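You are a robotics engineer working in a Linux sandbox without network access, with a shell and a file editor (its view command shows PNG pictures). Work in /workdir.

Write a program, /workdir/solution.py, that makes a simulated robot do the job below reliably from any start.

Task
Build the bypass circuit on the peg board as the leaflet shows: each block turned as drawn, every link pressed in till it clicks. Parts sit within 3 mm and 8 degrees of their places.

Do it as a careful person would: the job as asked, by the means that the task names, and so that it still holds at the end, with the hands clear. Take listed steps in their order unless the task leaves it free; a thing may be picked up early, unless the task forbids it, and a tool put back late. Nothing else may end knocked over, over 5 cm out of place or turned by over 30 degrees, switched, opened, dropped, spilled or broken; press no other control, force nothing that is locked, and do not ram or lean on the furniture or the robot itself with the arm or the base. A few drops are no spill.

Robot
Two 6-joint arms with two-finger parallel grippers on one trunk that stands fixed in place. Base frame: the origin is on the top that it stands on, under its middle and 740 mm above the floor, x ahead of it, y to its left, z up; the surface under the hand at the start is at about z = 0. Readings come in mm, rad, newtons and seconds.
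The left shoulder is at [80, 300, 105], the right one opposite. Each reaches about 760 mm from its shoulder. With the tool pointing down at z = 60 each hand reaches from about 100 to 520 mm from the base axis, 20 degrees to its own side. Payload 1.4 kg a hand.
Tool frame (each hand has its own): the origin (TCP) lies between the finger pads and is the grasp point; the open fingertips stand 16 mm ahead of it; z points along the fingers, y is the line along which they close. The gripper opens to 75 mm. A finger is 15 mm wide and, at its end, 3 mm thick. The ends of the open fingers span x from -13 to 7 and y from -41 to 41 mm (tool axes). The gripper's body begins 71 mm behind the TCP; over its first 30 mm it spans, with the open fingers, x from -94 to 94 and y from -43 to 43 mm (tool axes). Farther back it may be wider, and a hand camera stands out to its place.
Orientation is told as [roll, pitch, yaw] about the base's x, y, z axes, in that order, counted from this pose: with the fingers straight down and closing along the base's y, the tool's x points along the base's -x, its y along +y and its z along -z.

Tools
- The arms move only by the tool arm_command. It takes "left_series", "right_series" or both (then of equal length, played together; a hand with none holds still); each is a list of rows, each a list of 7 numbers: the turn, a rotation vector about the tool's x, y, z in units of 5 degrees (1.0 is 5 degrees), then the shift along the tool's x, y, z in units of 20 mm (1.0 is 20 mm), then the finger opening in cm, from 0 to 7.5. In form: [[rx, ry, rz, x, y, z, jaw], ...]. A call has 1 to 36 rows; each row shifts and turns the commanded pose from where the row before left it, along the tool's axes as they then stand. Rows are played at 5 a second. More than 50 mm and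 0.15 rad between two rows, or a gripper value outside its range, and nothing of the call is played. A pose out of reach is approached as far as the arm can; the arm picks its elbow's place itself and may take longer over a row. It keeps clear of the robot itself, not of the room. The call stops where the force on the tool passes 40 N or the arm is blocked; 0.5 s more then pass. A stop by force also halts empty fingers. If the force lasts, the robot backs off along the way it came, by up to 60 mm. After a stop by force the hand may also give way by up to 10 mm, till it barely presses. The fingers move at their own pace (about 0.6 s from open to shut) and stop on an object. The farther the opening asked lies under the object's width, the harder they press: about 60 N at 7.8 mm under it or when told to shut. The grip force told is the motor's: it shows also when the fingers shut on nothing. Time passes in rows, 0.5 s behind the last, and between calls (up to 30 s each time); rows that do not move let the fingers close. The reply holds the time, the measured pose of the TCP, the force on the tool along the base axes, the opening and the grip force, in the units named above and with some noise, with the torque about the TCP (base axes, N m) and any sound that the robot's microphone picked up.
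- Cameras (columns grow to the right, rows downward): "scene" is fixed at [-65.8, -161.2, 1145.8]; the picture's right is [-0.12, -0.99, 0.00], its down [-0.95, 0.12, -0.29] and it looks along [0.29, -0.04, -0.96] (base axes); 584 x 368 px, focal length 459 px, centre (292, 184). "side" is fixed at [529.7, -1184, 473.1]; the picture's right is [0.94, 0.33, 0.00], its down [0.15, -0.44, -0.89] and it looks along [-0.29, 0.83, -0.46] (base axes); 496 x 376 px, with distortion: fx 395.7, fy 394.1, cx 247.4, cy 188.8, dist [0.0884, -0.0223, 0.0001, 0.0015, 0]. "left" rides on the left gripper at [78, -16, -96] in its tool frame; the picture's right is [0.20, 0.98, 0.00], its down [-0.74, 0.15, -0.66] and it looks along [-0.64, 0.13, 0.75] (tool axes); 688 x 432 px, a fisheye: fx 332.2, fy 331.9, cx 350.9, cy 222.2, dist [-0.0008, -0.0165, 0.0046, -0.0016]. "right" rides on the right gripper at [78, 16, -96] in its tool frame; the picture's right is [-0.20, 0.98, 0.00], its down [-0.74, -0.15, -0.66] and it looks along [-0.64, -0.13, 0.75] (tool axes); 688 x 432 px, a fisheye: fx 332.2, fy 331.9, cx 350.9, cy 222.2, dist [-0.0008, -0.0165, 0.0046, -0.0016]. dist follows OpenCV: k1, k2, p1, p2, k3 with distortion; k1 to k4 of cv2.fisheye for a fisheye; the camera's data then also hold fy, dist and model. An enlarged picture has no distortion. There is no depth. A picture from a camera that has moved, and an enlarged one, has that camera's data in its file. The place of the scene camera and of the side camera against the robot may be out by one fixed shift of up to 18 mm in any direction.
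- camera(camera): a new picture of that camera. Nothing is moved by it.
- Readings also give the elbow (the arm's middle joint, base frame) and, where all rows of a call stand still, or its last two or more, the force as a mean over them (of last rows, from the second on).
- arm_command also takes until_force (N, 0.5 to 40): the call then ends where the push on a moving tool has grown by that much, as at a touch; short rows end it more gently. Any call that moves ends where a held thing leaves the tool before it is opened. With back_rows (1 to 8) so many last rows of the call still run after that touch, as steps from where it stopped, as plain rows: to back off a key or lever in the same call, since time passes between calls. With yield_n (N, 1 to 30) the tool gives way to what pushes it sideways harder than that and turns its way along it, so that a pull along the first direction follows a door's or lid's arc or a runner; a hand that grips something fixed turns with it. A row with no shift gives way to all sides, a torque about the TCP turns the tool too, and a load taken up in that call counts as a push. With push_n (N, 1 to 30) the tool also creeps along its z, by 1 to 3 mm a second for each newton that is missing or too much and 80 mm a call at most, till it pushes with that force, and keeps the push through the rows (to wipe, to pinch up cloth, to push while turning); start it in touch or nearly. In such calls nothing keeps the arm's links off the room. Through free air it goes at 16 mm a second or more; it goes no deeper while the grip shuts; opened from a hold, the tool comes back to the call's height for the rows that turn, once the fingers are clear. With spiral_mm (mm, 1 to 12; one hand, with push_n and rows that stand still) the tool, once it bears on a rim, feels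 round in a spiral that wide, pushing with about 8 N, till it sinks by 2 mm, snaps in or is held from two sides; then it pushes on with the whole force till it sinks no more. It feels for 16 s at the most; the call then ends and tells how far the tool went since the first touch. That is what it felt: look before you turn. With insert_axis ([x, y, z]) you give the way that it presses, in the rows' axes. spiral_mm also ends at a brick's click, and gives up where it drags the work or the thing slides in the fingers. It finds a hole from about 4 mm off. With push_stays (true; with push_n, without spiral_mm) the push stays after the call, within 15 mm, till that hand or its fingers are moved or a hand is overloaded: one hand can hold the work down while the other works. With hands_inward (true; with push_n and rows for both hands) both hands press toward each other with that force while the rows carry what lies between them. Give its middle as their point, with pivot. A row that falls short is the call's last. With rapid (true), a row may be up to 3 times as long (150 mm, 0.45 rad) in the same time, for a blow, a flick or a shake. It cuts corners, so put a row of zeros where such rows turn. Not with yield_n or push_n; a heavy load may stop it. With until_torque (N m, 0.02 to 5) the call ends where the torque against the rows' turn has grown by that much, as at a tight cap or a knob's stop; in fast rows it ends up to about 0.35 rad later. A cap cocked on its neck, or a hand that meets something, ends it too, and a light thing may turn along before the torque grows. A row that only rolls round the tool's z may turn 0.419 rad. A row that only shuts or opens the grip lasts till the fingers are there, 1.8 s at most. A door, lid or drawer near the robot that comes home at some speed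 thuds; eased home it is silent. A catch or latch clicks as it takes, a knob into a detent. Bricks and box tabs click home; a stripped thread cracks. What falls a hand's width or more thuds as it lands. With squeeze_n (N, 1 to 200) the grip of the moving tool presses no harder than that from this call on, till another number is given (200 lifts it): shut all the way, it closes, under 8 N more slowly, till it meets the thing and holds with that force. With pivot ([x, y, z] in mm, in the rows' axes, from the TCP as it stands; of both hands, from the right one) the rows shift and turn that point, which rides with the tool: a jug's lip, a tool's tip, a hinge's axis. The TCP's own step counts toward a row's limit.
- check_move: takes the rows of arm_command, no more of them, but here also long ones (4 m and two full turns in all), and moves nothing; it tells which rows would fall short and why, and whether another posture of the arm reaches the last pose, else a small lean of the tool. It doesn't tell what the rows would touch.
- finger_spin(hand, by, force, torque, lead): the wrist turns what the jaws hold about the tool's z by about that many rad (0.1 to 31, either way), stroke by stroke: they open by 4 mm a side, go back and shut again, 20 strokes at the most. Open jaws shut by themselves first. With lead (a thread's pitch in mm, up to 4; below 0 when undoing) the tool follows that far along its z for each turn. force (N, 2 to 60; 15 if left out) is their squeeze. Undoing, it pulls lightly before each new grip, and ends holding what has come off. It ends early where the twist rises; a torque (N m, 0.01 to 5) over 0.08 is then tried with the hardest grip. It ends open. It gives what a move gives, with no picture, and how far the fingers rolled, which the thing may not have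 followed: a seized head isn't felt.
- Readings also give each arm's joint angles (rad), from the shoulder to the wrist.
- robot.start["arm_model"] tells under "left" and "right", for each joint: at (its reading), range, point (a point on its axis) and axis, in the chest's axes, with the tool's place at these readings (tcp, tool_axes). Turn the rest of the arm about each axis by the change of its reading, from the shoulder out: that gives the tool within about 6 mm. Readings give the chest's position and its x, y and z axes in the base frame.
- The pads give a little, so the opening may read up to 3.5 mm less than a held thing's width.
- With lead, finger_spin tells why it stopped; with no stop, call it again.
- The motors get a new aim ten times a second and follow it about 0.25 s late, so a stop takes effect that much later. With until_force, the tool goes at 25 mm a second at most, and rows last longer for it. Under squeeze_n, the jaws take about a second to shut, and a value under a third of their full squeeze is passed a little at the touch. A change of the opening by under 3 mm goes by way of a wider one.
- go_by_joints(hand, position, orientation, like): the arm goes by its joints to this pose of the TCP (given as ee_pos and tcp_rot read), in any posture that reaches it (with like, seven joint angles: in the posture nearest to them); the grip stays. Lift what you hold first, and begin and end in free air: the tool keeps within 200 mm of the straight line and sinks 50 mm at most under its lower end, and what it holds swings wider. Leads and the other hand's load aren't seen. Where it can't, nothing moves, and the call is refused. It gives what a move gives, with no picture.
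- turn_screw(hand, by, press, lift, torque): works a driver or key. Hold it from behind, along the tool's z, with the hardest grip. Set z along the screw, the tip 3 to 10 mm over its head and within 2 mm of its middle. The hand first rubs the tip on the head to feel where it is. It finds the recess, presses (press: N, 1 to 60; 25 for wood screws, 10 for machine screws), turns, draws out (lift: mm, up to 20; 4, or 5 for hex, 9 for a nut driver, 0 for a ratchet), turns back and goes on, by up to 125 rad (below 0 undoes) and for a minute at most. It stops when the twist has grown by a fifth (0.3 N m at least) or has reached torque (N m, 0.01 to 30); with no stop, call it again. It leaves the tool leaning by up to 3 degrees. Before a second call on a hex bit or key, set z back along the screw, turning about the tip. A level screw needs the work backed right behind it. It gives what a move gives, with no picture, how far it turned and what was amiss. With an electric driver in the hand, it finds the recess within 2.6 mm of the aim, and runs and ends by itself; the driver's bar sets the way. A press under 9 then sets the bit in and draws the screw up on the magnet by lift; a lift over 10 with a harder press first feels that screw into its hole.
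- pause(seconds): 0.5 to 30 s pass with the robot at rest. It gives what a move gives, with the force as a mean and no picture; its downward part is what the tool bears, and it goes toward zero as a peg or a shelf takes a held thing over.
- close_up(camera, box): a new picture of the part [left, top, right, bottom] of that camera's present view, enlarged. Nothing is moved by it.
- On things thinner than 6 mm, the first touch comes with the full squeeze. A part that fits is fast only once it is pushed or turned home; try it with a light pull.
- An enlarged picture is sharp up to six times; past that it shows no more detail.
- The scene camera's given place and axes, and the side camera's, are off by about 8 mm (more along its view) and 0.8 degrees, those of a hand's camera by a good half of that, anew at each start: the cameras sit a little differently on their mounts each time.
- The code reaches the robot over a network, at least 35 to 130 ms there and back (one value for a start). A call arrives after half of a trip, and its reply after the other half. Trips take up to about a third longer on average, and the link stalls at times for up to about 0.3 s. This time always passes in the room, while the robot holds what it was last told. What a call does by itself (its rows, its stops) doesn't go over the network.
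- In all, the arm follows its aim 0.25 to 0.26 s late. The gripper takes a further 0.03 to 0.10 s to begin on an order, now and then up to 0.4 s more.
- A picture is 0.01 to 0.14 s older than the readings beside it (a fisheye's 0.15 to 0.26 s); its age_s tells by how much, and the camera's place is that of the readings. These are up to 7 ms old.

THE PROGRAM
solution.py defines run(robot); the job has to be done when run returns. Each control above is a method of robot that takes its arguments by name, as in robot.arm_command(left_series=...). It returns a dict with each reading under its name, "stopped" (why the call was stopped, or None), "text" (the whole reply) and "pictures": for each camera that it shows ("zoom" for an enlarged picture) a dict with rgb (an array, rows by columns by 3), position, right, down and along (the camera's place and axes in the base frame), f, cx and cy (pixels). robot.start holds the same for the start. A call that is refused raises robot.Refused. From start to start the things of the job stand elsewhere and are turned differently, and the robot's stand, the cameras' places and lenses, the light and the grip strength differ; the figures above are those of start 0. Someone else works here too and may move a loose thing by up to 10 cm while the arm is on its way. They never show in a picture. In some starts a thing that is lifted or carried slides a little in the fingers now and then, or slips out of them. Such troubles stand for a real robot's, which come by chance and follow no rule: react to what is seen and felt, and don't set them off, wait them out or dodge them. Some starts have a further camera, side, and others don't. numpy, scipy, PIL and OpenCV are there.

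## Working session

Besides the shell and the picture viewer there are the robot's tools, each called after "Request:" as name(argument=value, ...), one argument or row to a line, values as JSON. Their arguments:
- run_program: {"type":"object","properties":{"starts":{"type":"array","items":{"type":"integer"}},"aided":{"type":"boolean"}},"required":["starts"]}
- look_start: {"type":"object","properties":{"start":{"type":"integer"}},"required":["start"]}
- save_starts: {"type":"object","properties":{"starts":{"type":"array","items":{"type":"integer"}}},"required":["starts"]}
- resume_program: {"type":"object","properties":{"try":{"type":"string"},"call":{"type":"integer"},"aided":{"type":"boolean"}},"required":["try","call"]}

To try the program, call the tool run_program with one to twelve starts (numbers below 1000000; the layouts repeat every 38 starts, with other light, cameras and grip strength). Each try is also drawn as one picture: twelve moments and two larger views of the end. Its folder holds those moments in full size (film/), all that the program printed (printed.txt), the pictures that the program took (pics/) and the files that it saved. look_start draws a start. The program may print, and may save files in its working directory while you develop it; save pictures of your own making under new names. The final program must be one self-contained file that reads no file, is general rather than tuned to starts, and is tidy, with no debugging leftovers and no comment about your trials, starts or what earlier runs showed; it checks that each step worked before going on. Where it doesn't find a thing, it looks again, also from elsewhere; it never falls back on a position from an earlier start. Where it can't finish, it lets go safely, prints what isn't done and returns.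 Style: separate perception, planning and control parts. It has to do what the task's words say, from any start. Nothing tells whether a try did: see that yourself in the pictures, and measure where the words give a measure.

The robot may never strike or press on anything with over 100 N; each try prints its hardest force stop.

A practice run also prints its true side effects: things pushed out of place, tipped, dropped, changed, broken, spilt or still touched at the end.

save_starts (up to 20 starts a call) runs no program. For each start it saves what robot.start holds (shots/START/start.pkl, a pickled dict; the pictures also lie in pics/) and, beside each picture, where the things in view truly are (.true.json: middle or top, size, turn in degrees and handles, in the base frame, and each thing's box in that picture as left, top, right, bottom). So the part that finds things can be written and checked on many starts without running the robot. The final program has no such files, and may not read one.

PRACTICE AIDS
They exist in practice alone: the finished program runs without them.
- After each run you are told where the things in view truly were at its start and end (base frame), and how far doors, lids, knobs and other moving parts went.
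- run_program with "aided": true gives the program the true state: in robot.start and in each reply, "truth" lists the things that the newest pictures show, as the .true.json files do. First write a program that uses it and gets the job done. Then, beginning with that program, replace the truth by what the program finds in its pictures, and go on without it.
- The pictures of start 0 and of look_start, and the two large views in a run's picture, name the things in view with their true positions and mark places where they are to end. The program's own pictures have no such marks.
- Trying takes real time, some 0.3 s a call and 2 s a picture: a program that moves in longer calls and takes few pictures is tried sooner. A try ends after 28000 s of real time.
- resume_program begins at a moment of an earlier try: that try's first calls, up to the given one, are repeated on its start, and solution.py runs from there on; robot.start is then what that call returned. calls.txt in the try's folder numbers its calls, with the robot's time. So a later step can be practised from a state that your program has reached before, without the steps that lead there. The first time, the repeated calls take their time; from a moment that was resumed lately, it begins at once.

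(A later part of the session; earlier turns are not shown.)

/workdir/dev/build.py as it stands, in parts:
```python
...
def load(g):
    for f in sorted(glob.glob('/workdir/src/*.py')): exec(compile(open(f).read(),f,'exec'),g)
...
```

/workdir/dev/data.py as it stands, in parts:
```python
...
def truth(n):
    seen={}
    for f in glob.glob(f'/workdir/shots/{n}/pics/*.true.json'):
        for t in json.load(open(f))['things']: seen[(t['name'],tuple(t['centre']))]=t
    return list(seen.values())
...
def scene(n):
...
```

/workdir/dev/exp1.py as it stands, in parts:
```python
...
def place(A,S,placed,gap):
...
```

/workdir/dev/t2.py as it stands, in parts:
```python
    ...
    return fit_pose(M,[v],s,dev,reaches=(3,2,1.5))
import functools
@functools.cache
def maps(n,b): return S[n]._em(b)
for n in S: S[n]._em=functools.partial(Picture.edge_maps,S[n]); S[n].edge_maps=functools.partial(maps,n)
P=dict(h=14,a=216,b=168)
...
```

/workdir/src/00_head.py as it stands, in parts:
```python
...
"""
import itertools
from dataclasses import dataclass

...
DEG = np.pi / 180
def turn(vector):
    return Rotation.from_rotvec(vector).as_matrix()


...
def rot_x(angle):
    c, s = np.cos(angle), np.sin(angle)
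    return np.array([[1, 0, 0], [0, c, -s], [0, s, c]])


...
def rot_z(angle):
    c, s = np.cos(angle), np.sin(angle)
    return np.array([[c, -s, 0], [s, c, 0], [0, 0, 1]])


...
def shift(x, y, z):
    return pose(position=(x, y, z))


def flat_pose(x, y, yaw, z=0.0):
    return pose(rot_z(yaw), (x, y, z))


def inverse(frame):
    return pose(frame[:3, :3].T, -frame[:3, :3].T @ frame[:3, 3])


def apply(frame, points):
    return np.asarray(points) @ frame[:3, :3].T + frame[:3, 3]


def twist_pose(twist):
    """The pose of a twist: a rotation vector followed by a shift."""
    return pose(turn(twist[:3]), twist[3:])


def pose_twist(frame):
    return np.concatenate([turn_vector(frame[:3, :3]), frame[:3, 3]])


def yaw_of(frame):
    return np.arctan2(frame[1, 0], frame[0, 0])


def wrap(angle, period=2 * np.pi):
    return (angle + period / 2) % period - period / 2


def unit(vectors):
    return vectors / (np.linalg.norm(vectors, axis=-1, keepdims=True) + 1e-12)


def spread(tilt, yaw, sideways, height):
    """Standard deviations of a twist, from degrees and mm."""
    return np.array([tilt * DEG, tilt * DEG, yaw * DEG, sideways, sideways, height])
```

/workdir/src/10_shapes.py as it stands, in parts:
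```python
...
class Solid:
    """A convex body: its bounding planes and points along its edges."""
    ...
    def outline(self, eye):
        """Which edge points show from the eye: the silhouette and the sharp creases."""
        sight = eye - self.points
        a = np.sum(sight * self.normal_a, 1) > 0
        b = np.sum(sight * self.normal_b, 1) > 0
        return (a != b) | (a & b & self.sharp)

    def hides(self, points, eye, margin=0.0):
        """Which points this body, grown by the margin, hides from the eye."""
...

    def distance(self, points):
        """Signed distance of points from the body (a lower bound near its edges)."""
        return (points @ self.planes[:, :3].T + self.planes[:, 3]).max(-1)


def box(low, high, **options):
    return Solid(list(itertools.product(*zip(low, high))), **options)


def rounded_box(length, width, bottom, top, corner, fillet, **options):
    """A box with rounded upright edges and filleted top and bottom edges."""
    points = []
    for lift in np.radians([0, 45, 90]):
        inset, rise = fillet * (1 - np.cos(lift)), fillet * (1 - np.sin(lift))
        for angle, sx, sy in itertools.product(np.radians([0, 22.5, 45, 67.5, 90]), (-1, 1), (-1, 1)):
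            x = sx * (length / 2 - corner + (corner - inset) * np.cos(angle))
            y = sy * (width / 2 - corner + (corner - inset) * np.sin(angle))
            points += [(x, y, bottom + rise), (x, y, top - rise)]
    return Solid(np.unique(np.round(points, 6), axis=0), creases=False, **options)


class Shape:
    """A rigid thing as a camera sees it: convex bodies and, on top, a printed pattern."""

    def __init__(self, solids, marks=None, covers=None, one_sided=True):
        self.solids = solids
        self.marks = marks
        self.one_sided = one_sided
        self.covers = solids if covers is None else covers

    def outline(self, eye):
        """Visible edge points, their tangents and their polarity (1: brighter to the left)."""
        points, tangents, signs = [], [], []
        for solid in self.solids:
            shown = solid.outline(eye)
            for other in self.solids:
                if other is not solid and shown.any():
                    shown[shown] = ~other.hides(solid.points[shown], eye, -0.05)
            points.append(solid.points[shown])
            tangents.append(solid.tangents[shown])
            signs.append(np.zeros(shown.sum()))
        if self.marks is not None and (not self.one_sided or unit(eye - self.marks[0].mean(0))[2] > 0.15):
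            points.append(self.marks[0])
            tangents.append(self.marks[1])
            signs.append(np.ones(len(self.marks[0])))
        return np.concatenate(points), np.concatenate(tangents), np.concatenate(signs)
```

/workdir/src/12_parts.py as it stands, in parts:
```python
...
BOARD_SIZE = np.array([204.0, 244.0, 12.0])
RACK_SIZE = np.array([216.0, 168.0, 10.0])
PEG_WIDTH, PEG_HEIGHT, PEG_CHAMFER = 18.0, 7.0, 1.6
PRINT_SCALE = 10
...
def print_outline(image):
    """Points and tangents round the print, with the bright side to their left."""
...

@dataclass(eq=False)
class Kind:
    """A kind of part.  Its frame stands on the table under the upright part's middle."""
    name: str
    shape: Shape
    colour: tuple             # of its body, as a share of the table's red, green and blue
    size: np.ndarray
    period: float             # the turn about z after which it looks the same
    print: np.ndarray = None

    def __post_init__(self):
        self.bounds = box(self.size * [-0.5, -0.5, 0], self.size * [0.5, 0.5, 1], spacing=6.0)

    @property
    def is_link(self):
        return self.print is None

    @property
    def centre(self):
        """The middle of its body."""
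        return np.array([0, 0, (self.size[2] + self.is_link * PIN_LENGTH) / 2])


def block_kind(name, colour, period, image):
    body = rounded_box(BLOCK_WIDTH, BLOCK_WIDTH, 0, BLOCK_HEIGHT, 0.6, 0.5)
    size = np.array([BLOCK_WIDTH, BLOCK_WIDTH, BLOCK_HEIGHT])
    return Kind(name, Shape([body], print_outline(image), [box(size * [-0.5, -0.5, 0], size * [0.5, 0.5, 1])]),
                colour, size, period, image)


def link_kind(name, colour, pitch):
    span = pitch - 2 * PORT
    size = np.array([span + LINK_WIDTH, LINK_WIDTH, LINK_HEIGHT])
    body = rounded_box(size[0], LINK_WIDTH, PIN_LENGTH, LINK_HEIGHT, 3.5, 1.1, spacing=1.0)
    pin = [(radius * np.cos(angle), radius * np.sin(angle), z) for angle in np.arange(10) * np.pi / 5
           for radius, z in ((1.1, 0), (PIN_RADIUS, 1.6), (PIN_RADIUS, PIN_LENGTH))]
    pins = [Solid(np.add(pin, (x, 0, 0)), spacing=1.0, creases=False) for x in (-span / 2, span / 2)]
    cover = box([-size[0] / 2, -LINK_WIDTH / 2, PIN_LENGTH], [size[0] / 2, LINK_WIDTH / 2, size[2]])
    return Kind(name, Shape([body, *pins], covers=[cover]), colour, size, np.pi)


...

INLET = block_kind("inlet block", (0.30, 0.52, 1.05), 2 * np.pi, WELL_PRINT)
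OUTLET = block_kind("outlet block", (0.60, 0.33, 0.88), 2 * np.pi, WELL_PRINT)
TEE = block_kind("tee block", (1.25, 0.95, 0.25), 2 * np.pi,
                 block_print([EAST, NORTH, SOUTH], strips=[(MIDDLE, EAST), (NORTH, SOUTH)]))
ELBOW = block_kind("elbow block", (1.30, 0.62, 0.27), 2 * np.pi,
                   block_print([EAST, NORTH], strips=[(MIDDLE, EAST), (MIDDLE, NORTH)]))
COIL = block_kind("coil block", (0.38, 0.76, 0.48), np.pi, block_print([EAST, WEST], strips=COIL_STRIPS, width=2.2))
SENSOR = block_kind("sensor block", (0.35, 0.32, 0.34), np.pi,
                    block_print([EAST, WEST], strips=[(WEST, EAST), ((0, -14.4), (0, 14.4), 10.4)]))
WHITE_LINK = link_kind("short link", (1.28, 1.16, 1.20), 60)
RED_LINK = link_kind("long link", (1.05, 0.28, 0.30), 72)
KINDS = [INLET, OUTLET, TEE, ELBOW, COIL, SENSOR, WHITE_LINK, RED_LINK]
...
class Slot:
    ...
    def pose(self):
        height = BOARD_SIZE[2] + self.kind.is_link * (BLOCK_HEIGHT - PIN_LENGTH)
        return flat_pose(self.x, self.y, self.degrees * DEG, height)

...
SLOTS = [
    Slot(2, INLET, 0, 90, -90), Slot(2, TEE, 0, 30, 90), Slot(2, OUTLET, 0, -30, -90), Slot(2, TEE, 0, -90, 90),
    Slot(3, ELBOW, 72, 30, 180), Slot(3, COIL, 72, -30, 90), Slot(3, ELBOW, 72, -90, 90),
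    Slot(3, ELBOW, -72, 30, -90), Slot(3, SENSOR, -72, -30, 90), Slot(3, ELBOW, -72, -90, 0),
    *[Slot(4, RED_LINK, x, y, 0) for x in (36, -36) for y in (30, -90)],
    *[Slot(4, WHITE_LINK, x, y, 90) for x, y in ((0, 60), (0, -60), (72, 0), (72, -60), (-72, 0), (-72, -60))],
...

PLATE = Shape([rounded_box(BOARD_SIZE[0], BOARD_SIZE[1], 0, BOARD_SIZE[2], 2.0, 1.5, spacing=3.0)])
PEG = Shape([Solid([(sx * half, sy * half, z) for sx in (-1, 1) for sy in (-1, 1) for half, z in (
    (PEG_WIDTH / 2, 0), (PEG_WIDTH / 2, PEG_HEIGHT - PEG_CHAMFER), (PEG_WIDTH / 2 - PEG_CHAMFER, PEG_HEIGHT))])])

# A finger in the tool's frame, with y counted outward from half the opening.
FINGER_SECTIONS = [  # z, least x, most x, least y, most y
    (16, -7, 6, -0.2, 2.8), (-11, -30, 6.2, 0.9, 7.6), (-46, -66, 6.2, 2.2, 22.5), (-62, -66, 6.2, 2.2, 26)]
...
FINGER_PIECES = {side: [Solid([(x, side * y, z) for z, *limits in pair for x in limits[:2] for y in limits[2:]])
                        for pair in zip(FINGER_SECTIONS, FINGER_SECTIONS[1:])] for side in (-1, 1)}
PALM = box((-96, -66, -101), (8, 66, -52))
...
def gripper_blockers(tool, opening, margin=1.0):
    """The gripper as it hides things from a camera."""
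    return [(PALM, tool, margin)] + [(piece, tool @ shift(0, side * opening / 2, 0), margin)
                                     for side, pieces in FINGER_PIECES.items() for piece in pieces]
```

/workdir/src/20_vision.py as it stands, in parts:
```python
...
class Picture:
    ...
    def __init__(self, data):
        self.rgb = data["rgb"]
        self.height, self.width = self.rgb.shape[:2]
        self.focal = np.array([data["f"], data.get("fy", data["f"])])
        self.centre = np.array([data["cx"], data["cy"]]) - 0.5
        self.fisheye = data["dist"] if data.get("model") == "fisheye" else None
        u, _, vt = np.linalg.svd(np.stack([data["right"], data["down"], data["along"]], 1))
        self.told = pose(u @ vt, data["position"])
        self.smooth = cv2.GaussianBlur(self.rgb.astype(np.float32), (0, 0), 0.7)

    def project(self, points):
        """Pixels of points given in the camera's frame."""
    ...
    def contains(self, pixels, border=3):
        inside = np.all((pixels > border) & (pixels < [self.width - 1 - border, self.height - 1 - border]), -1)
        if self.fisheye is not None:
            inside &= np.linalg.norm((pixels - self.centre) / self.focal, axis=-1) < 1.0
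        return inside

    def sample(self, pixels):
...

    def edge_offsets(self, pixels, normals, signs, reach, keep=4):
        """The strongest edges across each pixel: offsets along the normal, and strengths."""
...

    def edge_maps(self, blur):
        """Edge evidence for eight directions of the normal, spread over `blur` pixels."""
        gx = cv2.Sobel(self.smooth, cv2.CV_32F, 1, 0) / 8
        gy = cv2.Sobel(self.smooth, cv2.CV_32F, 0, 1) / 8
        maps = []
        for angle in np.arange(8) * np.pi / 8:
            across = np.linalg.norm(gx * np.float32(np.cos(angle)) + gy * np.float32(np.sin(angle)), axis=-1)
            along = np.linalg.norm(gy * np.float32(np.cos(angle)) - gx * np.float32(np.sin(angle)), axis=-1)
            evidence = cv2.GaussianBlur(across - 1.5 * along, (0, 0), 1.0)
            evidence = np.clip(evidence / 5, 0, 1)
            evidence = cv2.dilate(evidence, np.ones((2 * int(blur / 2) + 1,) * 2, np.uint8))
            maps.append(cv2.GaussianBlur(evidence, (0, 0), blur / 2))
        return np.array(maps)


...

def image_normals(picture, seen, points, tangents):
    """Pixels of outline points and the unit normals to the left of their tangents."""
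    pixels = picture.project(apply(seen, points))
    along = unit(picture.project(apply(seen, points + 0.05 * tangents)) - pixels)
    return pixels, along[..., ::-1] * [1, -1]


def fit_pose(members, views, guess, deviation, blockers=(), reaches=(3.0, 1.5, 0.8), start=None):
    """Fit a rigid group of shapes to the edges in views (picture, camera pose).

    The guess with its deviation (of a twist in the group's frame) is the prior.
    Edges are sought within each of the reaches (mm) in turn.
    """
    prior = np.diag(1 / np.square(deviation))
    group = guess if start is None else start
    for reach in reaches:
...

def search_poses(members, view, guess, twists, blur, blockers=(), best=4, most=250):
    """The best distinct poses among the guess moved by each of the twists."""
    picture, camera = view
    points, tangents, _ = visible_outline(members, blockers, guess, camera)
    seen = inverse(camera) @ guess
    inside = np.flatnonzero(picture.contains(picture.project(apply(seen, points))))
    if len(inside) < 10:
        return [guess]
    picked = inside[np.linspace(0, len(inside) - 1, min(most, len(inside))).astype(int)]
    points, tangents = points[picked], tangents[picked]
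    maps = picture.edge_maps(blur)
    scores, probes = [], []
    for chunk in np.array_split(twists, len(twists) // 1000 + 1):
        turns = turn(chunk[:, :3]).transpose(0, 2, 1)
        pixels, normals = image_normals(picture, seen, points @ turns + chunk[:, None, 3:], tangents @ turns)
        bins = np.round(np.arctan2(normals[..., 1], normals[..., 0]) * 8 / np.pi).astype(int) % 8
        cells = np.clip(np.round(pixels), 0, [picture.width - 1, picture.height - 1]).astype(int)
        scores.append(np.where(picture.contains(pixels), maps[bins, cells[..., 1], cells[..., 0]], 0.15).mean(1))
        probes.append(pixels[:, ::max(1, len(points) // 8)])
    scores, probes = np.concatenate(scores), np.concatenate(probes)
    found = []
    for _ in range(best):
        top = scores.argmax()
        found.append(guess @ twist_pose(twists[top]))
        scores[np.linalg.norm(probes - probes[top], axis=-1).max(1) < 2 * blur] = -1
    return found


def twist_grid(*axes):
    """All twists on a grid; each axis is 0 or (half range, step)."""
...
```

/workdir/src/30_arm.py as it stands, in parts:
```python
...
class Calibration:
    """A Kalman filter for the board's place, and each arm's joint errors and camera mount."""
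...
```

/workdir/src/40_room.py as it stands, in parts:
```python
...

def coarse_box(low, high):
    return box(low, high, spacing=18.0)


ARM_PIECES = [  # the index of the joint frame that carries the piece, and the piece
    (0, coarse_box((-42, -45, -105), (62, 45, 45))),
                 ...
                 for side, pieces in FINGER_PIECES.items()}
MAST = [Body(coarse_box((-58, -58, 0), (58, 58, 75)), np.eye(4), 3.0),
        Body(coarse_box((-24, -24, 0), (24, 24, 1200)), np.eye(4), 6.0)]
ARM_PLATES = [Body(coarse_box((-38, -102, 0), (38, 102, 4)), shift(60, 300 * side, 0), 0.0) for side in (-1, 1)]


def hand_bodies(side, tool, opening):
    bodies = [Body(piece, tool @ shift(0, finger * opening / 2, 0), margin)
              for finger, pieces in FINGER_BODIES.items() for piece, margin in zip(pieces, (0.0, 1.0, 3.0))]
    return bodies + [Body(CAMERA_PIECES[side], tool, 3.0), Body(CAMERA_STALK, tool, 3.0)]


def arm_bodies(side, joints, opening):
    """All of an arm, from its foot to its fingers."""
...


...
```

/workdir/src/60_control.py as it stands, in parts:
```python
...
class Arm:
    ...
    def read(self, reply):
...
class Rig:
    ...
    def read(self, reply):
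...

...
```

```bash
cd /workdir
python3 - <<'E'
p='/workdir/src/10_shapes.py'; s=open(p).read()
s=s.replace('''    def distance(self, points):
        """Signed distance of points from the body (a lower bound near its edges)."""
        return (points @ self.planes[:, :3].T + self.planes[:, 3]).max(-1)

''','')
s=s.replace('''class Shape:
    """A rigid''','''@dataclass(eq=False)
class Body:
    """A solid at a pose, with a margin round it."""
    solid: Solid
    pose: np.ndarray
    margin: float = 0.0


def hidden(points, eye, bodies):
    """Which points the bodies hide from the eye."""
    result = np.zeros(len(points), bool)
    rays = unit(points - eye)
    for body in bodies:
        offset = apply(body.pose, body.solid.centre) - eye
        near = ~result & (offset @ offset - (rays @ offset) ** 2 < (body.solid.radius + 2 * abs(body.margin)) ** 2)
        if near.any():
            into = inverse(body.pose)
            result[near] = body.solid.hides(apply(into, points[near]), apply(into, eye), body.margin)
    return result


class Shape:
    """A rigid''')
s=s.replace("            for other in self.solids:\n                if other is not solid and shown.any():\n                    shown[shown] = ~other.hides(solid.points[shown], eye, -0.05)","            for other in self.solids:\n                if other is not solid and shown.any():\n                    shown[shown] = ~other.hides(solid.points[shown], eye, -0.05)")
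open(p,'w').write(s)

p='/workdir/src/12_parts.py'; s=open(p).read()
s=s.replace("RACK_SIZE = np.array([216.0, 168.0, 10.0])\n","RACK_SIZE = np.array([216.0, 168.0, 12.0])\nLEAFLET_WIDTH, LEAFLET_LENGTH, LEAFLET_LEAN = 424.0, 304.0, 0.5\n")
s=s.replace("    colour: tuple             # of its body, as a share of the table's red, green and blue","    colour: tuple             # against the table, as logarithms: red over green, blue over green, brightness")
for a,b in (("(0.30, 0.52, 1.05)","(-0.47, 0.65, -0.6)"),("(0.60, 0.33, 0.88)","(0.38, 0.72, -0.48)"),("(1.25, 0.95, 0.25)","(0.24, -1.25, -0.42)"),("(1.30, 0.62, 0.27)","(0.68, -0.78, -0.52)"),("(0.38, 0.76, 0.48)","(-0.72, -0.45, -0.73)"),("(0.35, 0.32, 0.34)","(0.04, 0.07, -1.18)"),("(1.28, 1.16, 1.20)","(0.055, 0.03, 0.2)"),("(1.05, 0.28, 0.30)","(1.3, 0.05, -0.9)")):
    assert a in s; s=s.replace(a,b)
s=s.replace('''
# A finger in the tool's frame''','''RACK = Shape([box(RACK_SIZE * [-0.5, -0.5, 0], RACK_SIZE * [0.5, 0.5, 1], spacing=3.0)])
TAB = box((-13, -12, 0), (13, 12, 8))
LEAFLET_TOP = LEAFLET_LENGTH * np.array([np.sin(LEAFLET_LEAN), 0, np.cos(LEAFLET_LEAN)])
LEAFLET = Shape([Solid([(x + depth, y, z) for x, _, z in (np.zeros(3), LEAFLET_TOP) for depth in (0, 1)
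                        for y in (-LEAFLET_WIDTH / 2, LEAFLET_WIDTH / 2)], spacing=6.0, creases=False)])
LEAFLET_STAND = Solid([(x, y, z) for x, _, z in (np.zeros(3), LEAFLET_TOP, (LEAFLET_TOP[0] + 30, 0, 0))
                       for y in (-LEAFLET_WIDTH / 2, LEAFLET_WIDTH / 2)], spacing=20.0)

# A finger in the tool's frame''')
s=s.replace('''    return [(PALM, tool, margin)] + [(piece, tool @ shift(0, side * opening / 2, 0), margin)
                                     for side, pieces in FINGER_PIECES.items() for piece in pieces]''','''    return [Body(PALM, tool, margin)] + [Body(piece, tool @ shift(0, side * opening / 2, 0), margin)
                                         for side, pieces in FINGER_PIECES.items() for piece in pieces]''')
open(p,'w').write(s)

p='/workdir/src/40_room.py'; s=open(p).read()
s=s.replace('''@dataclass
class Body:
    """A solid at a pose, with the distance that others keep from it."""
    solid: Solid
    pose: np.ndarray
    margin: float


''','')
open(p,'w').write(s)

p='/workdir/src/20_vision.py'; s=open(p).read()
s=s.replace("        self.smooth = cv2.GaussianBlur(self.rgb.astype(np.float32), (0, 0), 0.7)\n","        self.smooth = cv2.GaussianBlur(self.rgb.astype(np.float32), (0, 0), 0.7)\n        self.edge_maps = functools.cache(self._edge_maps)\n")
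a=s.index("    def edge_maps(self, blur):"); b=s.index("@dataclass\nclass Fit")
s=s[:a]+'''    def _edge_maps(self, blur):
        """Edge evidence for eight directions of the normal, spread over `blur` pixels."""
        gx, gy = (cv2.Sobel(self.smooth, cv2.CV_32F, *order, scale=1 / 8) for order in ((1, 0), (0, 1)))
        xx, xy, yy = (cv2.transform(a * b, np.ones((1, 3))) for a, b in ((gx, gx), (gx, gy), (gy, gy)))
        slopes = [np.sqrt(np.abs(math.cos(a) ** 2 * xx + math.sin(2 * a) * xy + math.sin(a) ** 2 * yy))
                  for a in np.arange(8) * np.pi / 8]
        maps = []
        for index, across in enumerate(slopes):
            evidence = np.clip(cv2.GaussianBlur(across - 1.5 * slopes[index - 4], (0, 0), 1.0) / 5, 0, 1)
            evidence = cv2.dilate(evidence, np.ones((2 * int(blur / 2) + 1,) * 2, np.uint8))
            maps.append(cv2.GaussianBlur(evidence, (0, 0), blur / 2))
        return np.array(maps)


'''+s[b:]
a=s.index("@dataclass\nclass Fit"); b=s.index("def image_normals")
s=s[:a]+'''@dataclass
class Fit:
    pose: np.ndarray          # of the fitted group, in the frame of the view
    information: np.ndarray   # 6 x 6, on a twist in the group's own frame
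    support: float            # share of the visible outline that lies on an edge
    count: int                # number of visible outline points
    score: float              # outline points on an edge less those off one, less the strain on the prior

    @property
    def covariance(self):
        return np.linalg.inv(self.information + np.diag(spread(30, 30, 100, 100) ** -2))


def visible_outline(members, blockers, group, camera):
    """Outline of the members (shape, pose in the group) in the group's frame.

    The blocking bodies stand in the same frame as the group and the camera.
    """
    eye = apply(inverse(group), camera[:3, 3])
    found = []
    for index, (shape, frame) in enumerate(members):
        points, tangents, signs = shape.outline(apply(inverse(frame), eye))
        found.append((apply(frame, points), tangents @ frame[:3, :3].T, signs, np.full(len(signs), index)))
    points, tangents, signs, owners = map(np.concatenate, zip(*found))
    shown = ~hidden(apply(group, points), camera[:3, 3], blockers)
    for index, (shape, frame) in enumerate(members):
        others = shown & (owners != index)
        shown[others] = ~hidden(points[others], eye, [Body(solid, frame, -0.05) for solid in shape.covers])
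    return points[shown], tangents[shown], signs[shown]


'''+s[b:]
a=s.index("def fit_pose"); b=s.index("def search_poses")
s=s[:a]+'''def fit_pose(members, view, guess, deviation, blockers=(), reaches=(3.0, 1.5, 0.8), start=None):
    """Fit a rigid group of shapes to the edges in a view (picture, camera pose).

    The guess with its deviation (of a twist in the group's frame) is the prior.
    Edges are sought within each of the reaches (mm) in turn.
    """
    picture, camera = view
    prior = np.diag(1 / np.square(deviation))
    group = guess if start is None else start
    for reach in reaches:
        points, tangents, signs = visible_outline(members, blockers, group, camera)
        seen = inverse(camera) @ group
        pixels, normals = image_normals(picture, seen, points, tangents)
        inside = picture.contains(pixels)
        if inside.sum() < 8:
            return Fit(guess, np.zeros((6, 6)), 0.0, 0, 0.0)
        points, pixels, normals, signs = points[inside], pixels[inside], normals[inside], signs[inside]
        motion = np.stack([np.sum((picture.project(apply(seen, points + 0.01 * axis)) - pixels) * normals, 1) / 0.01
                           for axis in np.eye(3)], 1)
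        rows, scales = np.hstack([np.cross(points, motion), motion]), np.linalg.norm(motion, axis=1)
        window = np.maximum(reach * scales, 2.0)
        offsets, strengths = picture.edge_offsets(pixels, normals, signs, int(np.ceil(window.max())))
        strengths = np.where(np.abs(offsets) <= window[:, None], strengths, 0)
        trust = np.clip((strengths - 1.2) / 5, 0, 1) * np.sqrt(strengths / (strengths.max(1, keepdims=True) + 1e-6))
        noise = np.hypot(0.45, 0.1 * scales)
        away = pose_twist(inverse(guess) @ group)
        step = np.zeros(6)
        for narrowing in (0.6, 0.45, 0.33, 0.25, 0.2, 0.2):
            width = np.hypot(noise, narrowing * reach * scales)
            errors = offsets - (rows @ step)[:, None]
            weights = trust * np.exp(-0.5 * (errors / width[:, None]) ** 2)
            chosen = np.arange(len(rows)), weights.argmax(1)
            weight = weights[chosen] / (6 * width ** 2)
            information = rows.T @ (rows * weight[:, None])
            step = np.linalg.solve(information + prior, rows.T @ (weight * offsets[chosen]) - prior @ away)
        group = group @ twist_pose(step)
    closeness = (np.exp(-(errors / (2 * width[:, None])) ** 4) * np.clip(strengths - 1.2, 0, 1)).max(1)
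    strain = (away + step) @ prior @ (away + step)
    return Fit(group, information, closeness.mean(), len(rows), np.sum(2 * closeness - 1) - 1.5 * strain)


'''+s[b:]
s=s.rstrip()+'''


def find_pose(members, view, guess, deviation, twists, blur=4, blockers=(), best=2, reaches=(3.0, 1.5, 0.8)):
    """Search among the twists of a guess, fit the most promising ones, and keep the best fit."""
    return max((fit_pose(members, view, guess, deviation, blockers, reaches, start)
                for start in search_poses(members, view, guess, twists, blur, blockers, best)),
               key=lambda fit: fit.score)


'''
open(p,'w').write(s)
p='/workdir/src/00_head.py'; s=open(p).read()
s=s.replace("import itertools\n","import functools\nimport itertools\nimport math\n")
open(p,'w').write(s)
E
cat > src/22_detect.py <<'E'
# ======================================================================
# Perception: finding loose parts
# ======================================================================

class TopView:
    """A picture laid flat on a level plane, with rows along x and columns along y."""
    CELL = 2.0

    def __init__(self, view, low, high, height, blockers):
        picture, camera = view
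        x, y = np.meshgrid(*(np.arange(a, b, self.CELL) for a, b in zip(low, high)), indexing="ij")
        self.points = np.dstack([x, y, np.full_like(x, height)])
        pixels = [picture.project(apply(inverse(camera), self.points + (dx, dy, 0)))
                  for dx in (-0.5, 0.5) for dy in (-0.5, 0.5)]
        rgb = np.mean([picture.sample(grid) for grid in pixels], 0)
        self.shown = picture.contains(pixels[0])
        self.shown[self.shown] = ~hidden(self.points[self.shown], camera[:3, 3], blockers)
        rgb[~self.shown] = self.usual = np.median(rgb[self.shown], 0) if self.shown.any() else np.ones(3)
        self.rgb = rgb

    def tints(self, background):
        """Colours against a background, in the terms of Kind.colour."""
        logs = np.log((self.rgb + 2) / (background + 2))
        return np.dstack([logs[..., 0] - logs[..., 1], logs[..., 2] - logs[..., 1], logs.mean(-1)])

    @functools.cached_property
    def local_tints(self):
        return self.tints(cv2.medianBlur(self.rgb.round().astype(np.uint8), 45).astype(np.float32))

    def likeness(self, kind):
        """About 1 where the colour is the kind's, and 0 on the background."""
        weights = np.array([1.0, 1.0, 0.35])
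        colour, tints = kind.colour * weights, self.local_tints * weights
        share = tints @ colour / (colour @ colour)
        stray = np.linalg.norm(tints - share[..., None] * colour, axis=-1) / (0.12 + 0.2 * np.linalg.norm(colour))
        return (np.clip(share, 0, 1.5) * np.exp(-stray ** 2) * self.shown).astype(np.float32)

    def patches(self, kind, most):
        """Patches of the kind's colour and size that stand out on both sides: their middles and yaws."""
        likeness = self.likeness(kind)
        x, y = np.mgrid[-22:23, -22:23] * self.CELL
        yaws = np.arange(0, 180 if kind.is_link else 90, 10) * DEG
        responses = []
        for yaw in yaws:
            along, across = x * np.cos(yaw) + y * np.sin(yaw), y * np.cos(yaw) - x * np.sin(yaw)
            gap = np.maximum(np.abs(along) - kind.size[0] / 2, np.abs(across) - kind.size[1] / 2)
            inside, rims = gap < -1, [(gap > 3) & (gap < 10) & (across * side > 0) for side in (-1, 1)]
            responses.append(np.minimum(*(cv2.filter2D(likeness, -1, inside / inside.sum() - rim / rim.sum())
                                          for rim in rims)))
        response, found = np.max(responses, 0), []
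        while len(found) < most and response.max() > 0.25:
            cell = np.unravel_index(response.argmax(), response.shape)
            found.append((self.points[cell], yaws[np.argmax([layer[cell] for layer in responses])]))
            response[np.linalg.norm(self.points - self.points[cell], axis=-1) < 0.45 * kind.size[:2].sum()] = 0
        return found


@dataclass(eq=False)
class Part:
    kind: Kind
    pose: np.ndarray
    doubt: float              # how far off its place may be

    @property
    def centre(self):
        return apply(self.pose, self.kind.centre)

    @property
    def upright(self):
        return self.pose[2, 2] > 0.8

    @property
    def body(self):
        return Body(self.kind.bounds, self.pose, self.doubt)


def floor_heights(point, reach, supports):
    """The heights of the surfaces on which something near this point could rest."""
    x, y = np.mgrid[-1:1:7j, -1:1:7j].reshape(2, -1) * reach
    probes = np.stack([point[0] + x, point[1] + y, np.zeros_like(x)], 1)
    heights = np.zeros(len(probes))
    for body in supports:
        top = round(apply(body.pose, body.solid.corners)[:, 2].max())
        heights = np.maximum(heights, top * hidden(probes, np.array([*point[:2], 1e4]), [body]))
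    return np.unique(heights)


def attitudes(kind, tipped):
    """The ways a part can rest, as turns of the upright part."""
    if kind.is_link:
        return [rot_x(quarter * np.pi / 2) for quarter in ((1, 2, 3) if tipped else (0,))]
    quarters = [rot_z(angle) for angle in np.arange(0, kind.period - 0.1, np.pi / 2)]
    if not tipped:
        return quarters
    return [rot_x(np.pi)] + [rot_z(facing * np.pi / 2) @ rot_x(np.pi / 2) @ spin
                             for facing in range(4) for spin in quarters]


def identify(view, kind, point, yaw, tipped, supports, blockers):
    """The best fit of a kind to a patch of its colour, over its attitudes and the heights it could rest at."""
    eye = view[1][:3, 3]
    floors = floor_heights(point, kind.size[0] / 2, supports)
    rests = [(floor, spread(1.5, 10, 10, 1.8)) for floor in floors]
    rests += [((low + high) / 2 - 3, spread(10, 10, 10, 4)) for low, high in zip(floors, floors[1:])]
    twists = twist_grid(0, 0, (10 * DEG, 5 * DEG), (8, 2), (8, 2), 0)
    fits = []
    for rotation, (floor, deviation) in itertools.product(attitudes(kind, tipped), rests):
        resting = pose(rotation, -rotation @ kind.centre)
        height = floor - apply(resting, kind.bounds.corners)[:, 2].min()
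        middle = eye + (point - eye) * (eye[2] - height - 0.3 * kind.size[2]) / (eye[2] - point[2])
        fit = find_pose([(kind.shape, resting)], view, flat_pose(*middle[:2], yaw, height), deviation, twists,
                        blockers=blockers, best=1)
        fit.pose = fit.pose @ resting
        fits.append(fit)
    return max(fits, key=lambda fit: fit.score)


def find_parts(view, top, wanted, supports, blockers):
    """Fits (kind, fit) of the parts in a top view; `wanted` tells how many of each kind there may be."""
    found = []
    for kind, count in wanted.items():
        for point, yaw in top.patches(kind, count + 2):
            fit = identify(view, kind, point, yaw, False, supports, blockers)
            if kind.is_link or fit.support < 0.75:
                fit = max(fit, identify(view, kind, point, yaw, True, supports, blockers), key=lambda fit: fit.score)
            found.append((kind, fit))
    return found


E
cat > dev/env.py <<'E'
import sys,pickle,glob,json,time; sys.path.insert(0,'/workdir/dev')
import build; build.load(globals())
from mont import mont
np.set_printoptions(precision=2,suppress=True,linewidth=170)
def overlay(pic,cam,members,group,blockers=(),img=None,col=(0,0,255),k=1):
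    if img is None: img=cv2.resize(np.ascontiguousarray(pic.rgb[...,::-1]),None,fx=k,fy=k,interpolation=cv2.INTER_CUBIC)
    p,t,s=visible_outline(members,blockers,group,cam); uv=pic.project(apply(inverse(cam)@group,p))
    for u in uv[pic.contains(uv)]: cv2.circle(img,tuple(int(x) for x in ((u+.5)*k-.5)*16),12,col,-1,cv2.LINE_AA,4)
    return img
def att(T): return 'up' if T[2,2]>.8 else 'down' if T[2,2]<-.8 else 'lie'
E
cat > dev/t4.py <<'E'
from data import *
big=pickle.load(open('/tmp/big2.pkl','rb'))
from collections import Counter
W=Counter(s.kind for s in SLOTS)
for n in map(int,sys.argv[1:]):
    t0=time.time(); p=scene(n); cam,B,Rk,Lf,off=big[n]; X=inverse(flat_pose(off[0,3],off[1,3],yaw_of(off))); cam=X@cam; T=truth(n)
    fl=lambda T: X@flat_pose(T[0,3],T[1,3],yaw_of(T)); B,Rk,Lf=fl(B),fl(Rk),fl(Lf)
    sup=[Body(PLATE.solids[0],B),Body(RACK.solids[0],Rk)]+[Body(PEG.solids[0],B@shift(s.x,s.y,12)) for s in SLOTS[:10]]
    arms=[b for s in (1,-1) for b in arm_bodies(s,np.array([2.3*s,.1,1.6,1.44,0,0]),75)]+MAST+[Body(LEAFLET_STAND,Lf,5)]
    top=TopView((p,cam),(-80,-880),(700,700),16,arms+sup[2:]); t1=time.time()
    F=find_parts((p,cam),top,W,sup,arms+sup); good=[];bad=[];red=[]
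    for k,f in F:
        c=apply(f.pose,k.centre); m=[t for t in T if t['name']==k.name and np.hypot(*(c[:2]-t['centre'][:2]))<12]
        s=f'{k.name[:3]}({c[0]:.0f},{c[1]:.0f}){f.support:.2f}/{f.score:.0f}'
        if m:
            t=m[0]; T.remove(t); good.append(f.support); dy=wrap(yaw_of(f.pose)-t['yaw']*DEG-np.pi*(k is TEE),k.period)/DEG
            ta='up' if t['tilt']<30 else 'lie' if t['tilt']<150 else 'down'
            if abs(dy)>6 or ta!=att(f.pose): bad.append(s+f' YAW{dy:.0f} {ta}->{att(f.pose)}')
        elif k is RED_LINK and f.support>.6: red.append(round(f.support,2))
        elif f.support>.55: bad.append(s)
    print(n,'%.0f+%.0fs'%(t1-t0,time.time()-t1),np.sort(good)[:3],'red',[float(r) for r in red],'BAD',*bad,'MISS',[(t['name'],t['centre']) for t in T],flush=True)
E
cd dev; (OMP_NUM_THREADS=1 python3 t4.py 0 1 2 3 4 & OMP_NUM_THREADS=1 python3 t4.py 5 6 7 8 9; wait)
```

```text
5 0+5s [0.77 0.83 0.84] red [0.84, 0.63, 0.74, 0.86] BAD sen(73,-376)0.72/39 sen(50,222)0.58/13 sho(534,138)0.80/47 sho(538,23)0.75/44 sho(541,-27)0.68/32 MISS [('sensor block', [475.0, 123.0, 9.0]), ('short link', [238.0, 31.0, 6.0])]
0 0+6s [0.73 0.74 0.81] red [0.95, 0.85, 0.68, 0.7] BAD sho(-34,480)0.58/20 MISS [('tee block', [167.0, -288.0, 9.0]), ('sensor block', [333.0, 46.0, 9.0])]
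1 0+5s [0.73 0.74 0.85] red [0.76, 0.93, 0.91, 0.91, 0.68] BAD sen(34,225)0.68/36 lon(193,113)0.58/20 sho(554,500)0.99/51 sho(552,473)0.74/29 MISS [('sensor block', [177.0, 323.0, 9.0])]
6 0+6s [0.78 0.79 0.79] red [0.91, 0.84, 0.89, 0.94] BAD tee(631,322)0.66/44 out(625,226)0.56/11 sen(74,-379)0.59/17 sen(85,-230)0.67/30 sho(548,-84)0.64/29 MISS [('sensor block', [440.0, -82.0, 9.0])]
7 0+5s [0.73 0.75 0.79] red [0.9, 0.94, 0.88, 0.71, 0.66] BAD tee(594,566)0.66/23 elb(653,-372)0.59/12 sen(79,-221)0.64/27 sho(117,-95)0.73/76 YAW0 up->lie sho(523,178)0.64/5 sho(520,-196)0.81/38 sho(512,141)0.76/33 MISS [('tee block', [201.0, 474.0, 9.0]), ('sensor block', [315.0, 379.0, 9.0]), ('elbow block', [187.0, 220.0, 9.0]), ('elbow block', [347.0, 477.0, 9.0]), ('short link', [85.0, -46.0, 9.0])]
2 0+6s [0.71 0.75 0.77] red [0.78, 0.98, 0.85, 0.88] BAD inl(705,335)0.55/13 tee(620,321)0.56/11 tee(619,386)0.60/27 out(623,226)0.60/24 sho(537,-471)0.64/10 sho(326,-130)0.63/13 sho(275,-183)0.66/17 MISS [('sensor block', [472.0, -19.0, 9.0]), ('short link', [143.0, -357.0, 9.0])]
3 0+5s [0.63 0.71 0.71] red [0.92, 0.97, 0.94, 0.92, 0.76] BAD sen(68,391)0.58/12 sho(497,254)0.80/43 sho(534,-129)0.56/6 sho(519,42)0.75/30 MISS [('sensor block', [199.0, 290.0, 9.0]), ('short link', [128.0, 166.0, 9.0])]
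8 0+6s [0.66 0.71 0.72] red [0.71, 0.88, 0.87, 0.73] BAD sen(74,-223)0.57/14 sho(106,-425)0.66/49 YAW-1 up->lie sho(553,-514)0.68/46 sho(551,-451)0.84/76 MISS [('sensor block', [395.0, 35.0, 9.0])]
4 0+2s [] red [] BAD MISS [('inlet block', [216.0, -312.0, 9.0]), ('outlet block', [381.0, -123.0, 9.0]), ('tee block', [202.0, -197.0, 9.0]), ('tee block', [285.0, -174.0, 9.0]), ('coil block', [48.0, -164.0, 9.0]), ('sensor block', [335.0, 21.0, 9.0]), ('elbow block', [68.0, -86.0, 9.0]), ('elbow block', [132.0, 64.0, 9.0]), ('elbow block', [315.0, -61.0, 9.0]), ('elbow block', [516.0, -77.0, 9.0]), ('short link', [346.0, -801.0, 9.0]), ('short link', [112.0, -464.0, 9.0]), ('short link', [559.0, -683.0, 9.0]), ('short link', [141.0, -398.0, 9.0]), ('short link', [189.0, -523.0, 9.0]), ('short link', [109.0, -573.0, 9.0])]
9 0+5s [0.68 0.71 0.76] red [0.72, 0.69, 0.87, 0.82] BAD sen(74,-379)0.57/13 sho(632,-740)0.63/29 MISS [('sensor block', [147.0, -171.0, 9.0])]
```

```bash
cd /workdir; python3 - <<'E'
p='/workdir/src/22_detect.py'; s=open(p).read()
s=s.replace("return (np.clip(share, 0, 1.5) * np.exp","return (np.clip(1.5 * share - 0.4, 0, 1.3) * np.exp")
s=s.replace("response.max() > 0.25","response.max() > 0.2")
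a=s.index("def find_parts")
s=s[:a]+'''def find_parts(view, top, wanted, supports, blockers):
    """The kinds and fits of the parts in a top view; `wanted` tells how many of each kind there may be."""
    fits = []
    for kind, count in wanted.items():
        for point, yaw in top.patches(kind, count + 3):
            fit = identify(view, kind, point, yaw, False, supports, blockers)
            if kind.is_link or fit.support < 0.75:
                fit = max(fit, identify(view, kind, point, yaw, True, supports, blockers), key=lambda fit: fit.score)
            if fit.support > 0.62 and fit.score > 30:
                fits.append((kind, fit))
    found = []
    for kind, fit in sorted(fits, key=lambda pair: -pair[1].score):
        middle = apply(fit.pose, kind.centre)
        apart = all(np.linalg.norm(apply(other.pose, its_kind.centre) - middle) > 10 for its_kind, other in found)
        if apart and sum(its_kind is kind for its_kind, _ in found) < wanted[kind]:
            found.append((kind, fit))
    return found


'''
open(p,'w').write(s)
p='/workdir/src/40_room.py'; s=open(p).read()
a=s.index("MAST = "); b=s.index("def hand_bodies")
s=s[:a]+"\n\n"+s[b:]
s=s.replace('''def coarse_box(low, high):
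    return box(low, high, spacing=18.0)


''','')
open(p,'w').write(s)
p='/workdir/src/10_shapes.py'; s=open(p).read()
s=s.replace('''def rounded_box(''','''def coarse_box(low, high):
    return box(low, high, spacing=18.0)


def rounded_box(''')
open(p,'w').write(s)
p='/workdir/src/12_parts.py'; s=open(p).read()
s=s.replace('''
# A finger in the tool's frame''','''MAST = [Body(coarse_box((-58, -58, 0), (58, 58, 75)), np.eye(4), 3.0),
        Body(coarse_box((-24, -24, 0), (24, 24, 850)), np.eye(4), 6.0)]
ARM_PLATES = [Body(coarse_box((-38, -102, 0), (38, 102, 4)), shift(60, 300 * side, 0)) for side in (-1, 1)]

# A finger in the tool's frame''')
s=s.replace("TAB = box((-13, -12, 0), (13, 12, 8))","TAB = box((-13, -12, 0), (13, 12, 6))")
open(p,'w').write(s)
E
cat > src/35_layout.py <<'E'
# ======================================================================
# Perception: what stands where
# ======================================================================

WORKSPACE = np.array([-100.0, -900.0]), np.array([720.0, 740.0])


def levelled(frame):
    return flat_pose(frame[0, 3], frame[1, 3], yaw_of(frame))


def locate(members, view, guess, ranges, deviation):
    """Fit a large thing that stands on the table within the ranges of x, y and yaw round a guess."""
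    coarse = twist_grid(0, 0, (ranges[2] * DEG, 3 * DEG), (ranges[0], 5), (ranges[1], 5), 0)
    fine = twist_grid(0, 0, (3 * DEG, 0.75 * DEG), (14, 2), (14, 2), 0)
    return max((find_pose(members, view, rough, deviation, fine, best=1, reaches=(5, 3, 2, 1.5))
                for rough in search_poses(members, view, guess, coarse, 8, best=4, most=120)),
               key=lambda fit: fit.score)


def find_clutter(view, blockers):
    """Prisms over whatever is bigger than a part, unlike the table, and at its far side."""
    top = TopView(view, (560, WORKSPACE[0][1]), (760, WORKSPACE[1][1]), 0.0, blockers)
    table = TopView(view, (400, -700), (600, 600), 0.0, blockers).usual
    tints = top.tints(table)
    strange = ((np.abs(tints[..., :2]).max(-1) > 0.2) | (tints[..., 2] < -0.7)) & top.shown
    strange = cv2.morphologyEx(strange.astype(np.uint8), cv2.MORPH_OPEN, np.ones((2, 2)))
    bodies = []
    for contour in cv2.findContours(strange, cv2.RETR_EXTERNAL, cv2.CHAIN_APPROX_SIMPLE)[0]:
        if cv2.contourArea(contour) * top.CELL ** 2 > 2700:
            columns, rows = cv2.approxPolyDP(cv2.convexHull(contour), 1.5, True)[:, 0].T
            foot = top.points[rows, columns]
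            bodies.append(Body(Solid(np.vstack([foot, foot + (0, 0, 55)]), spacing=20.0), np.eye(4), 5.0))
    return bodies


class Layout:
    """What is known of the table: the fixed things, the loose parts and the filled slots."""

    def __init__(self, calibration):
        self.calibration = calibration
        self.rack = self.leaflet = None
        self.clutter, self.loose, self.filled = [], [], []

    @property
    def board(self):
        return self.calibration.board()

    def missing(self):
        """How many parts of each kind are not yet on the board."""
        return collections.Counter(slot.kind for slot in SLOTS if slot not in self.filled)

    def board_members(self):
        pegs = [(PEG, shift(slot.x, slot.y, BOARD_SIZE[2]))
                for slot in SLOTS if not slot.kind.is_link and slot not in self.filled]
        return [(PLATE, np.eye(4)), *pegs, *((slot.kind.shape, slot.pose) for slot in self.filled)]

    def plates(self):
        tabs = [Body(TAB, self.board @ shift(0, side * (BOARD_SIZE[1] / 2 + 11), 0)) for side in (-1, 1)]
        rack = [] if self.rack is None else [Body(RACK.covers[0], self.rack)]
        return [Body(PLATE.covers[0], self.board), *tabs, *rack, *ARM_PLATES]

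    def fittings(self):
        """The free pegs and the parts in place."""
        return [Body(shape.covers[0], self.board @ frame) for shape, frame in self.board_members()[1:]]

    def furniture(self):
        return MAST + self.clutter + ([] if self.leaflet is None else [Body(LEAFLET_STAND, self.leaflet, 8.0)])

    def see_fixed_things(self, view, robot):
        """Find the rack, the leaflet and the clutter in the scene camera's view."""
        rack = locate([(RACK, np.eye(4))], view, shift(330, -100, 0), (130, 620, 9), spread(0.1, 2, 10, 0.1))
        leaflet = locate([(LEAFLET, np.eye(4))], view, shift(540, 0, 0), (90, 520, 12), spread(0.7, 2, 10, 2))
        self.rack = levelled(rack.pose) if rack.support > 0.5 else None
        self.leaflet = levelled(leaflet.pose) if leaflet.support > 0.5 else None
        self.clutter = []
        self.clutter = find_clutter(view, robot + self.furniture())

    def see_rack(self, view, robot):
        """Bring the rack's place up to date from a hand's view."""
        if self.rack is not None:
            fit = fit_pose([(RACK, np.eye(4))], view, self.rack, spread(0.2, 1.0, 4, 1), robot, (6, 3, 1.5, 1))
            if fit.count > 60 and fit.support > 0.55:
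                self.rack = levelled(fit.pose)

    def see_parts(self, view, robot, low, high, doubt):
        """Bring the loose parts in a region up to date; gives the top view and the parts seen."""
        supports = self.plates() + self.fittings()
        screens = robot + self.furniture() + self.fittings()
        top = TopView(view, low, high, 16.0, screens)
        seen = []
        for kind, fit in find_parts(view, top, self.missing(), supports, screens + self.plates()):
            fresh = Part(kind, fit.pose, doubt)
            known = [part for part in self.loose if part.kind is kind and part not in seen
                     and np.linalg.norm(part.centre - fresh.centre) < 30]
            part = min(known, key=lambda part: np.linalg.norm(part.centre - fresh.centre), default=fresh)
            part.pose, part.doubt = fit.pose, doubt
            seen.append(part)
        self.loose = seen + [part for part in self.loose if part not in seen and top.share_shown(part.centre) < 0.97]
        return top, seen


E
python3 - <<'E'
p='/workdir/src/22_detect.py'; s=open(p).read()
s=s.replace('''    def tints(self, background):''','''    def share_shown(self, point, radius=40.0):
        near = np.linalg.norm(self.points[..., :2] - point[:2], axis=-1) < radius
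        return self.shown[near].sum() * self.CELL ** 2 / (np.pi * radius ** 2)

    def tints(self, background):''')
open(p,'w').write(s)
p='/workdir/src/00_head.py'; s=open(p).read()
s=s.replace("import functools\n","import collections\nimport functools\n")
open(p,'w').write(s)
p='/workdir/src/12_parts.py'; s=open(p).read()
s=s.replace("PLATE = Shape([rounded_box(BOARD_SIZE[0], BOARD_SIZE[1], 0, BOARD_SIZE[2], 2.0, 1.5, spacing=3.0)])","PLATE = Shape([rounded_box(BOARD_SIZE[0], BOARD_SIZE[1], 0, BOARD_SIZE[2], 2.0, 1.5, spacing=3.0)],\n              covers=[standing_box(BOARD_SIZE, spacing=6.0)])")
s=s.replace("RACK = Shape([box(RACK_SIZE * [-0.5, -0.5, 0], RACK_SIZE * [0.5, 0.5, 1], spacing=3.0)])","RACK = Shape([standing_box(RACK_SIZE, spacing=3.0)])")
s=s.replace("self.bounds = box(self.size * [-0.5, -0.5, 0], self.size * [0.5, 0.5, 1], spacing=6.0)","self.bounds = standing_box(self.size, spacing=6.0)")
s=s.replace("""    return Kind(name, Shape([body], print_outline(image), [box(size * [-0.5, -0.5, 0], size * [0.5, 0.5, 1])]),
                colour, size, period, image)""","""    return Kind(name, Shape([body], print_outline(image), [standing_box(size)]), colour, size, period, False)""")
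s=s.replace("colour, size, np.pi)","colour, size, np.pi, True)")
s=s.replace("    print: np.ndarray = None\n","    is_link: bool\n").replace('''    @property
    def is_link(self):
        return self.print is None

''','')
s=s.replace("TAB = box((-13, -12, 0), (13, 12, 6))","TAB = standing_box((26, 24, 6))")
open(p,'w').write(s)
p='/workdir/src/10_shapes.py'; s=open(p).read()
s=s.replace('''def coarse_box(''','''def standing_box(size, **options):
    return box(np.multiply(size, (-0.5, -0.5, 0)), np.multiply(size, (0.5, 0.5, 1)), **options)


def coarse_box(''')
open(p,'w').write(s)
E
cat > dev/t4.py <<'E'
from data import *
big=pickle.load(open('/tmp/big2.pkl','rb'))
for n in map(int,sys.argv[1:]):
    t0=time.time(); p=scene(n); cam,B,Rk,Lf,off=big[n]; X=inverse(levelled(off)); cam=X@cam; T=truth(n); B=X@levelled(B)
    C=Calibration(); C.state[:3]=B[0,3],B[1,3],yaw_of(B); L=Layout(C); v=(p,cam)
    arms=[b for s in (1,-1) for b in arm_bodies(s,np.array([2.3*s,.1,1.6,1.44,0,0]),75)]
    L.see_fixed_things(v,arms); t1=time.time(); top,seen=L.see_parts(v,arms,*WORKSPACE,4.); bad=[]; red=0
    for q in seen:
        k=q.kind; c=q.centre; m=[t for t in T if t['name']==k.name and np.hypot(*(c[:2]-t['centre'][:2]))<12]
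        s=f'{k.name[:3]}({c[0]:.0f},{c[1]:.0f})'
        if m:
            t=m[0]; T.remove(t); dy=wrap(yaw_of(q.pose)-t['yaw']*DEG-np.pi*(k is TEE),k.period)/DEG
            ta='up' if t['tilt']<30 else 'lie' if t['tilt']<150 else 'down'
            if abs(dy)>6 or ta!=att(q.pose): bad.append(s+f' YAW{dy:.0f} {ta}->{att(q.pose)}')
        elif k is RED_LINK: red+=1
        else: bad.append(s)
    print(n,'%.0f+%.0fs'%(t1-t0,time.time()-t1),L.rack is not None,L.leaflet is not None,len(L.clutter),'red',red,'BAD',*bad,'MISS',*[(t['name'][:3],t['centre'][:2],round(float(top.share_shown(np.array(t['centre']),25)),2)) for t in T],flush=True)
    im=(top.rgb*(.55+.45*top.shown[...,None])).astype('u1')[::-1,::-1,::-1].copy()
    for q in seen: cv2.circle(im,(int((WORKSPACE[1][1]-q.centre[1])/2),int((WORKSPACE[1][0]-q.centre[0])/2)),17,(255,0,255),1)
    cv2.imwrite(f'/tmp/top{n}.png',im)
    pickle.dump(dict(state=C.state,rack=L.rack,leaflet=L.leaflet,clutter=[b.solid.corners for b in L.clutter],loose=[(q.kind.name,q.pose) for q in seen]),open(f'/tmp/lay{n}.pkl','wb'))
E
cd dev; export OMP_NUM_THREADS=1; (python3 t4.py 0 1 2 3 4 5 6 7 8 9 >/tmp/a & python3 t4.py 10 11 12 13 14 15 16 17 18 19 >/tmp/b; wait; cat /tmp/a /tmp/b)
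```

```text
0 4+5s True True 3 red 3 BAD MISS ('tee', [167.0, -288.0], 0.99)
1 4+6s True True 2 red 4 BAD sen(34,226) MISS ('sen', [177.0, 323.0], 0.32)
2 3+5s True True 3 red 4 BAD sho(262,-152) MISS ('sho', [143.0, -357.0], 0.09)
3 3+6s True True 4 red 4 BAD sho(263,251) MISS ('sho', [128.0, 166.0], 1.0)
4 4+5s True True 3 red 4 BAD sho(276,-256) sho(266,-452) MISS ('sho', [112.0, -464.0], 0.1) ('sho', [109.0, -573.0], 0.28)
5 3+5s True True 3 red 4 BAD MISS
6 4+5s True True 4 red 4 BAD sen(85,-230) MISS ('sen', [440.0, -82.0], 1.0)
7 3+4s True True 4 red 3 BAD sho(85,-44) YAW-0 up->lie sho(117,-95) YAW0 up->lie MISS ('elb', [187.0, 220.0], 0.0)
8 3+5s True True 3 red 4 BAD sho(106,-425) YAW-3 up->lie MISS ('sen', [395.0, 35.0], 0.99)
9 3+5s True True 4 red 4 BAD MISS
10 3+5s True True 4 red 4 BAD sho(550,136) MISS ('elb', [139.0, 432.0], 0.32) ('sho', [92.0, -64.0], 0.0) ('sho', [144.0, -168.0], 0.0) ('sho', [182.0, -105.0], 0.57)
11 4+6s True True 3 red 4 BAD MISS ('sho', [308.0, -397.0], 0.99)
12 4+5s True True 3 red 4 BAD sho(133,-36) YAW-0 up->lie MISS
13 3+5s True True 3 red 4 BAD MISS
14 3+5s True True 3 red 4 BAD MISS
15 3+5s True True 4 red 4 BAD sho(565,134) MISS ('sho', [132.0, -86.0], 0.31)
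16 3+5s True True 3 red 3 BAD MISS
17 3+5s True True 6 red 4 BAD MISS
18 3+5s True True 4 red 4 BAD sho(264,-150) MISS ('tee', [187.0, -1.0], 0.0) ('tee', [443.0, 37.0], 0.25) ('sen', [435.0, -47.0], 0.28) ('elb', [264.0, -15.0], 0.0) ('elb', [336.0, 0.0], 0.0) ('sho', [117.0, -592.0], 0.0)
19 3+5s True True 4 red 4 BAD sen(80,-221) MISS ('inl', [110.0, 174.0], 0.0) ('tee', [144.0, 295.0], 0.0) ('sen', [491.0, 217.0], 0.99) ('sho', [227.0, -388.0], 0.99)
```

```bash
cd /workdir; python3 - <<'E'
import cv2,numpy as np
ims=[cv2.imread(f'/tmp/top{n}.png') for n in (0,3,10,18,19,11)]
cv2.imwrite('dev/m1.png',np.vstack([np.hstack(ims[i:i+2]) for i in (0,2,4)]))
E
```

```text
(no output)
```

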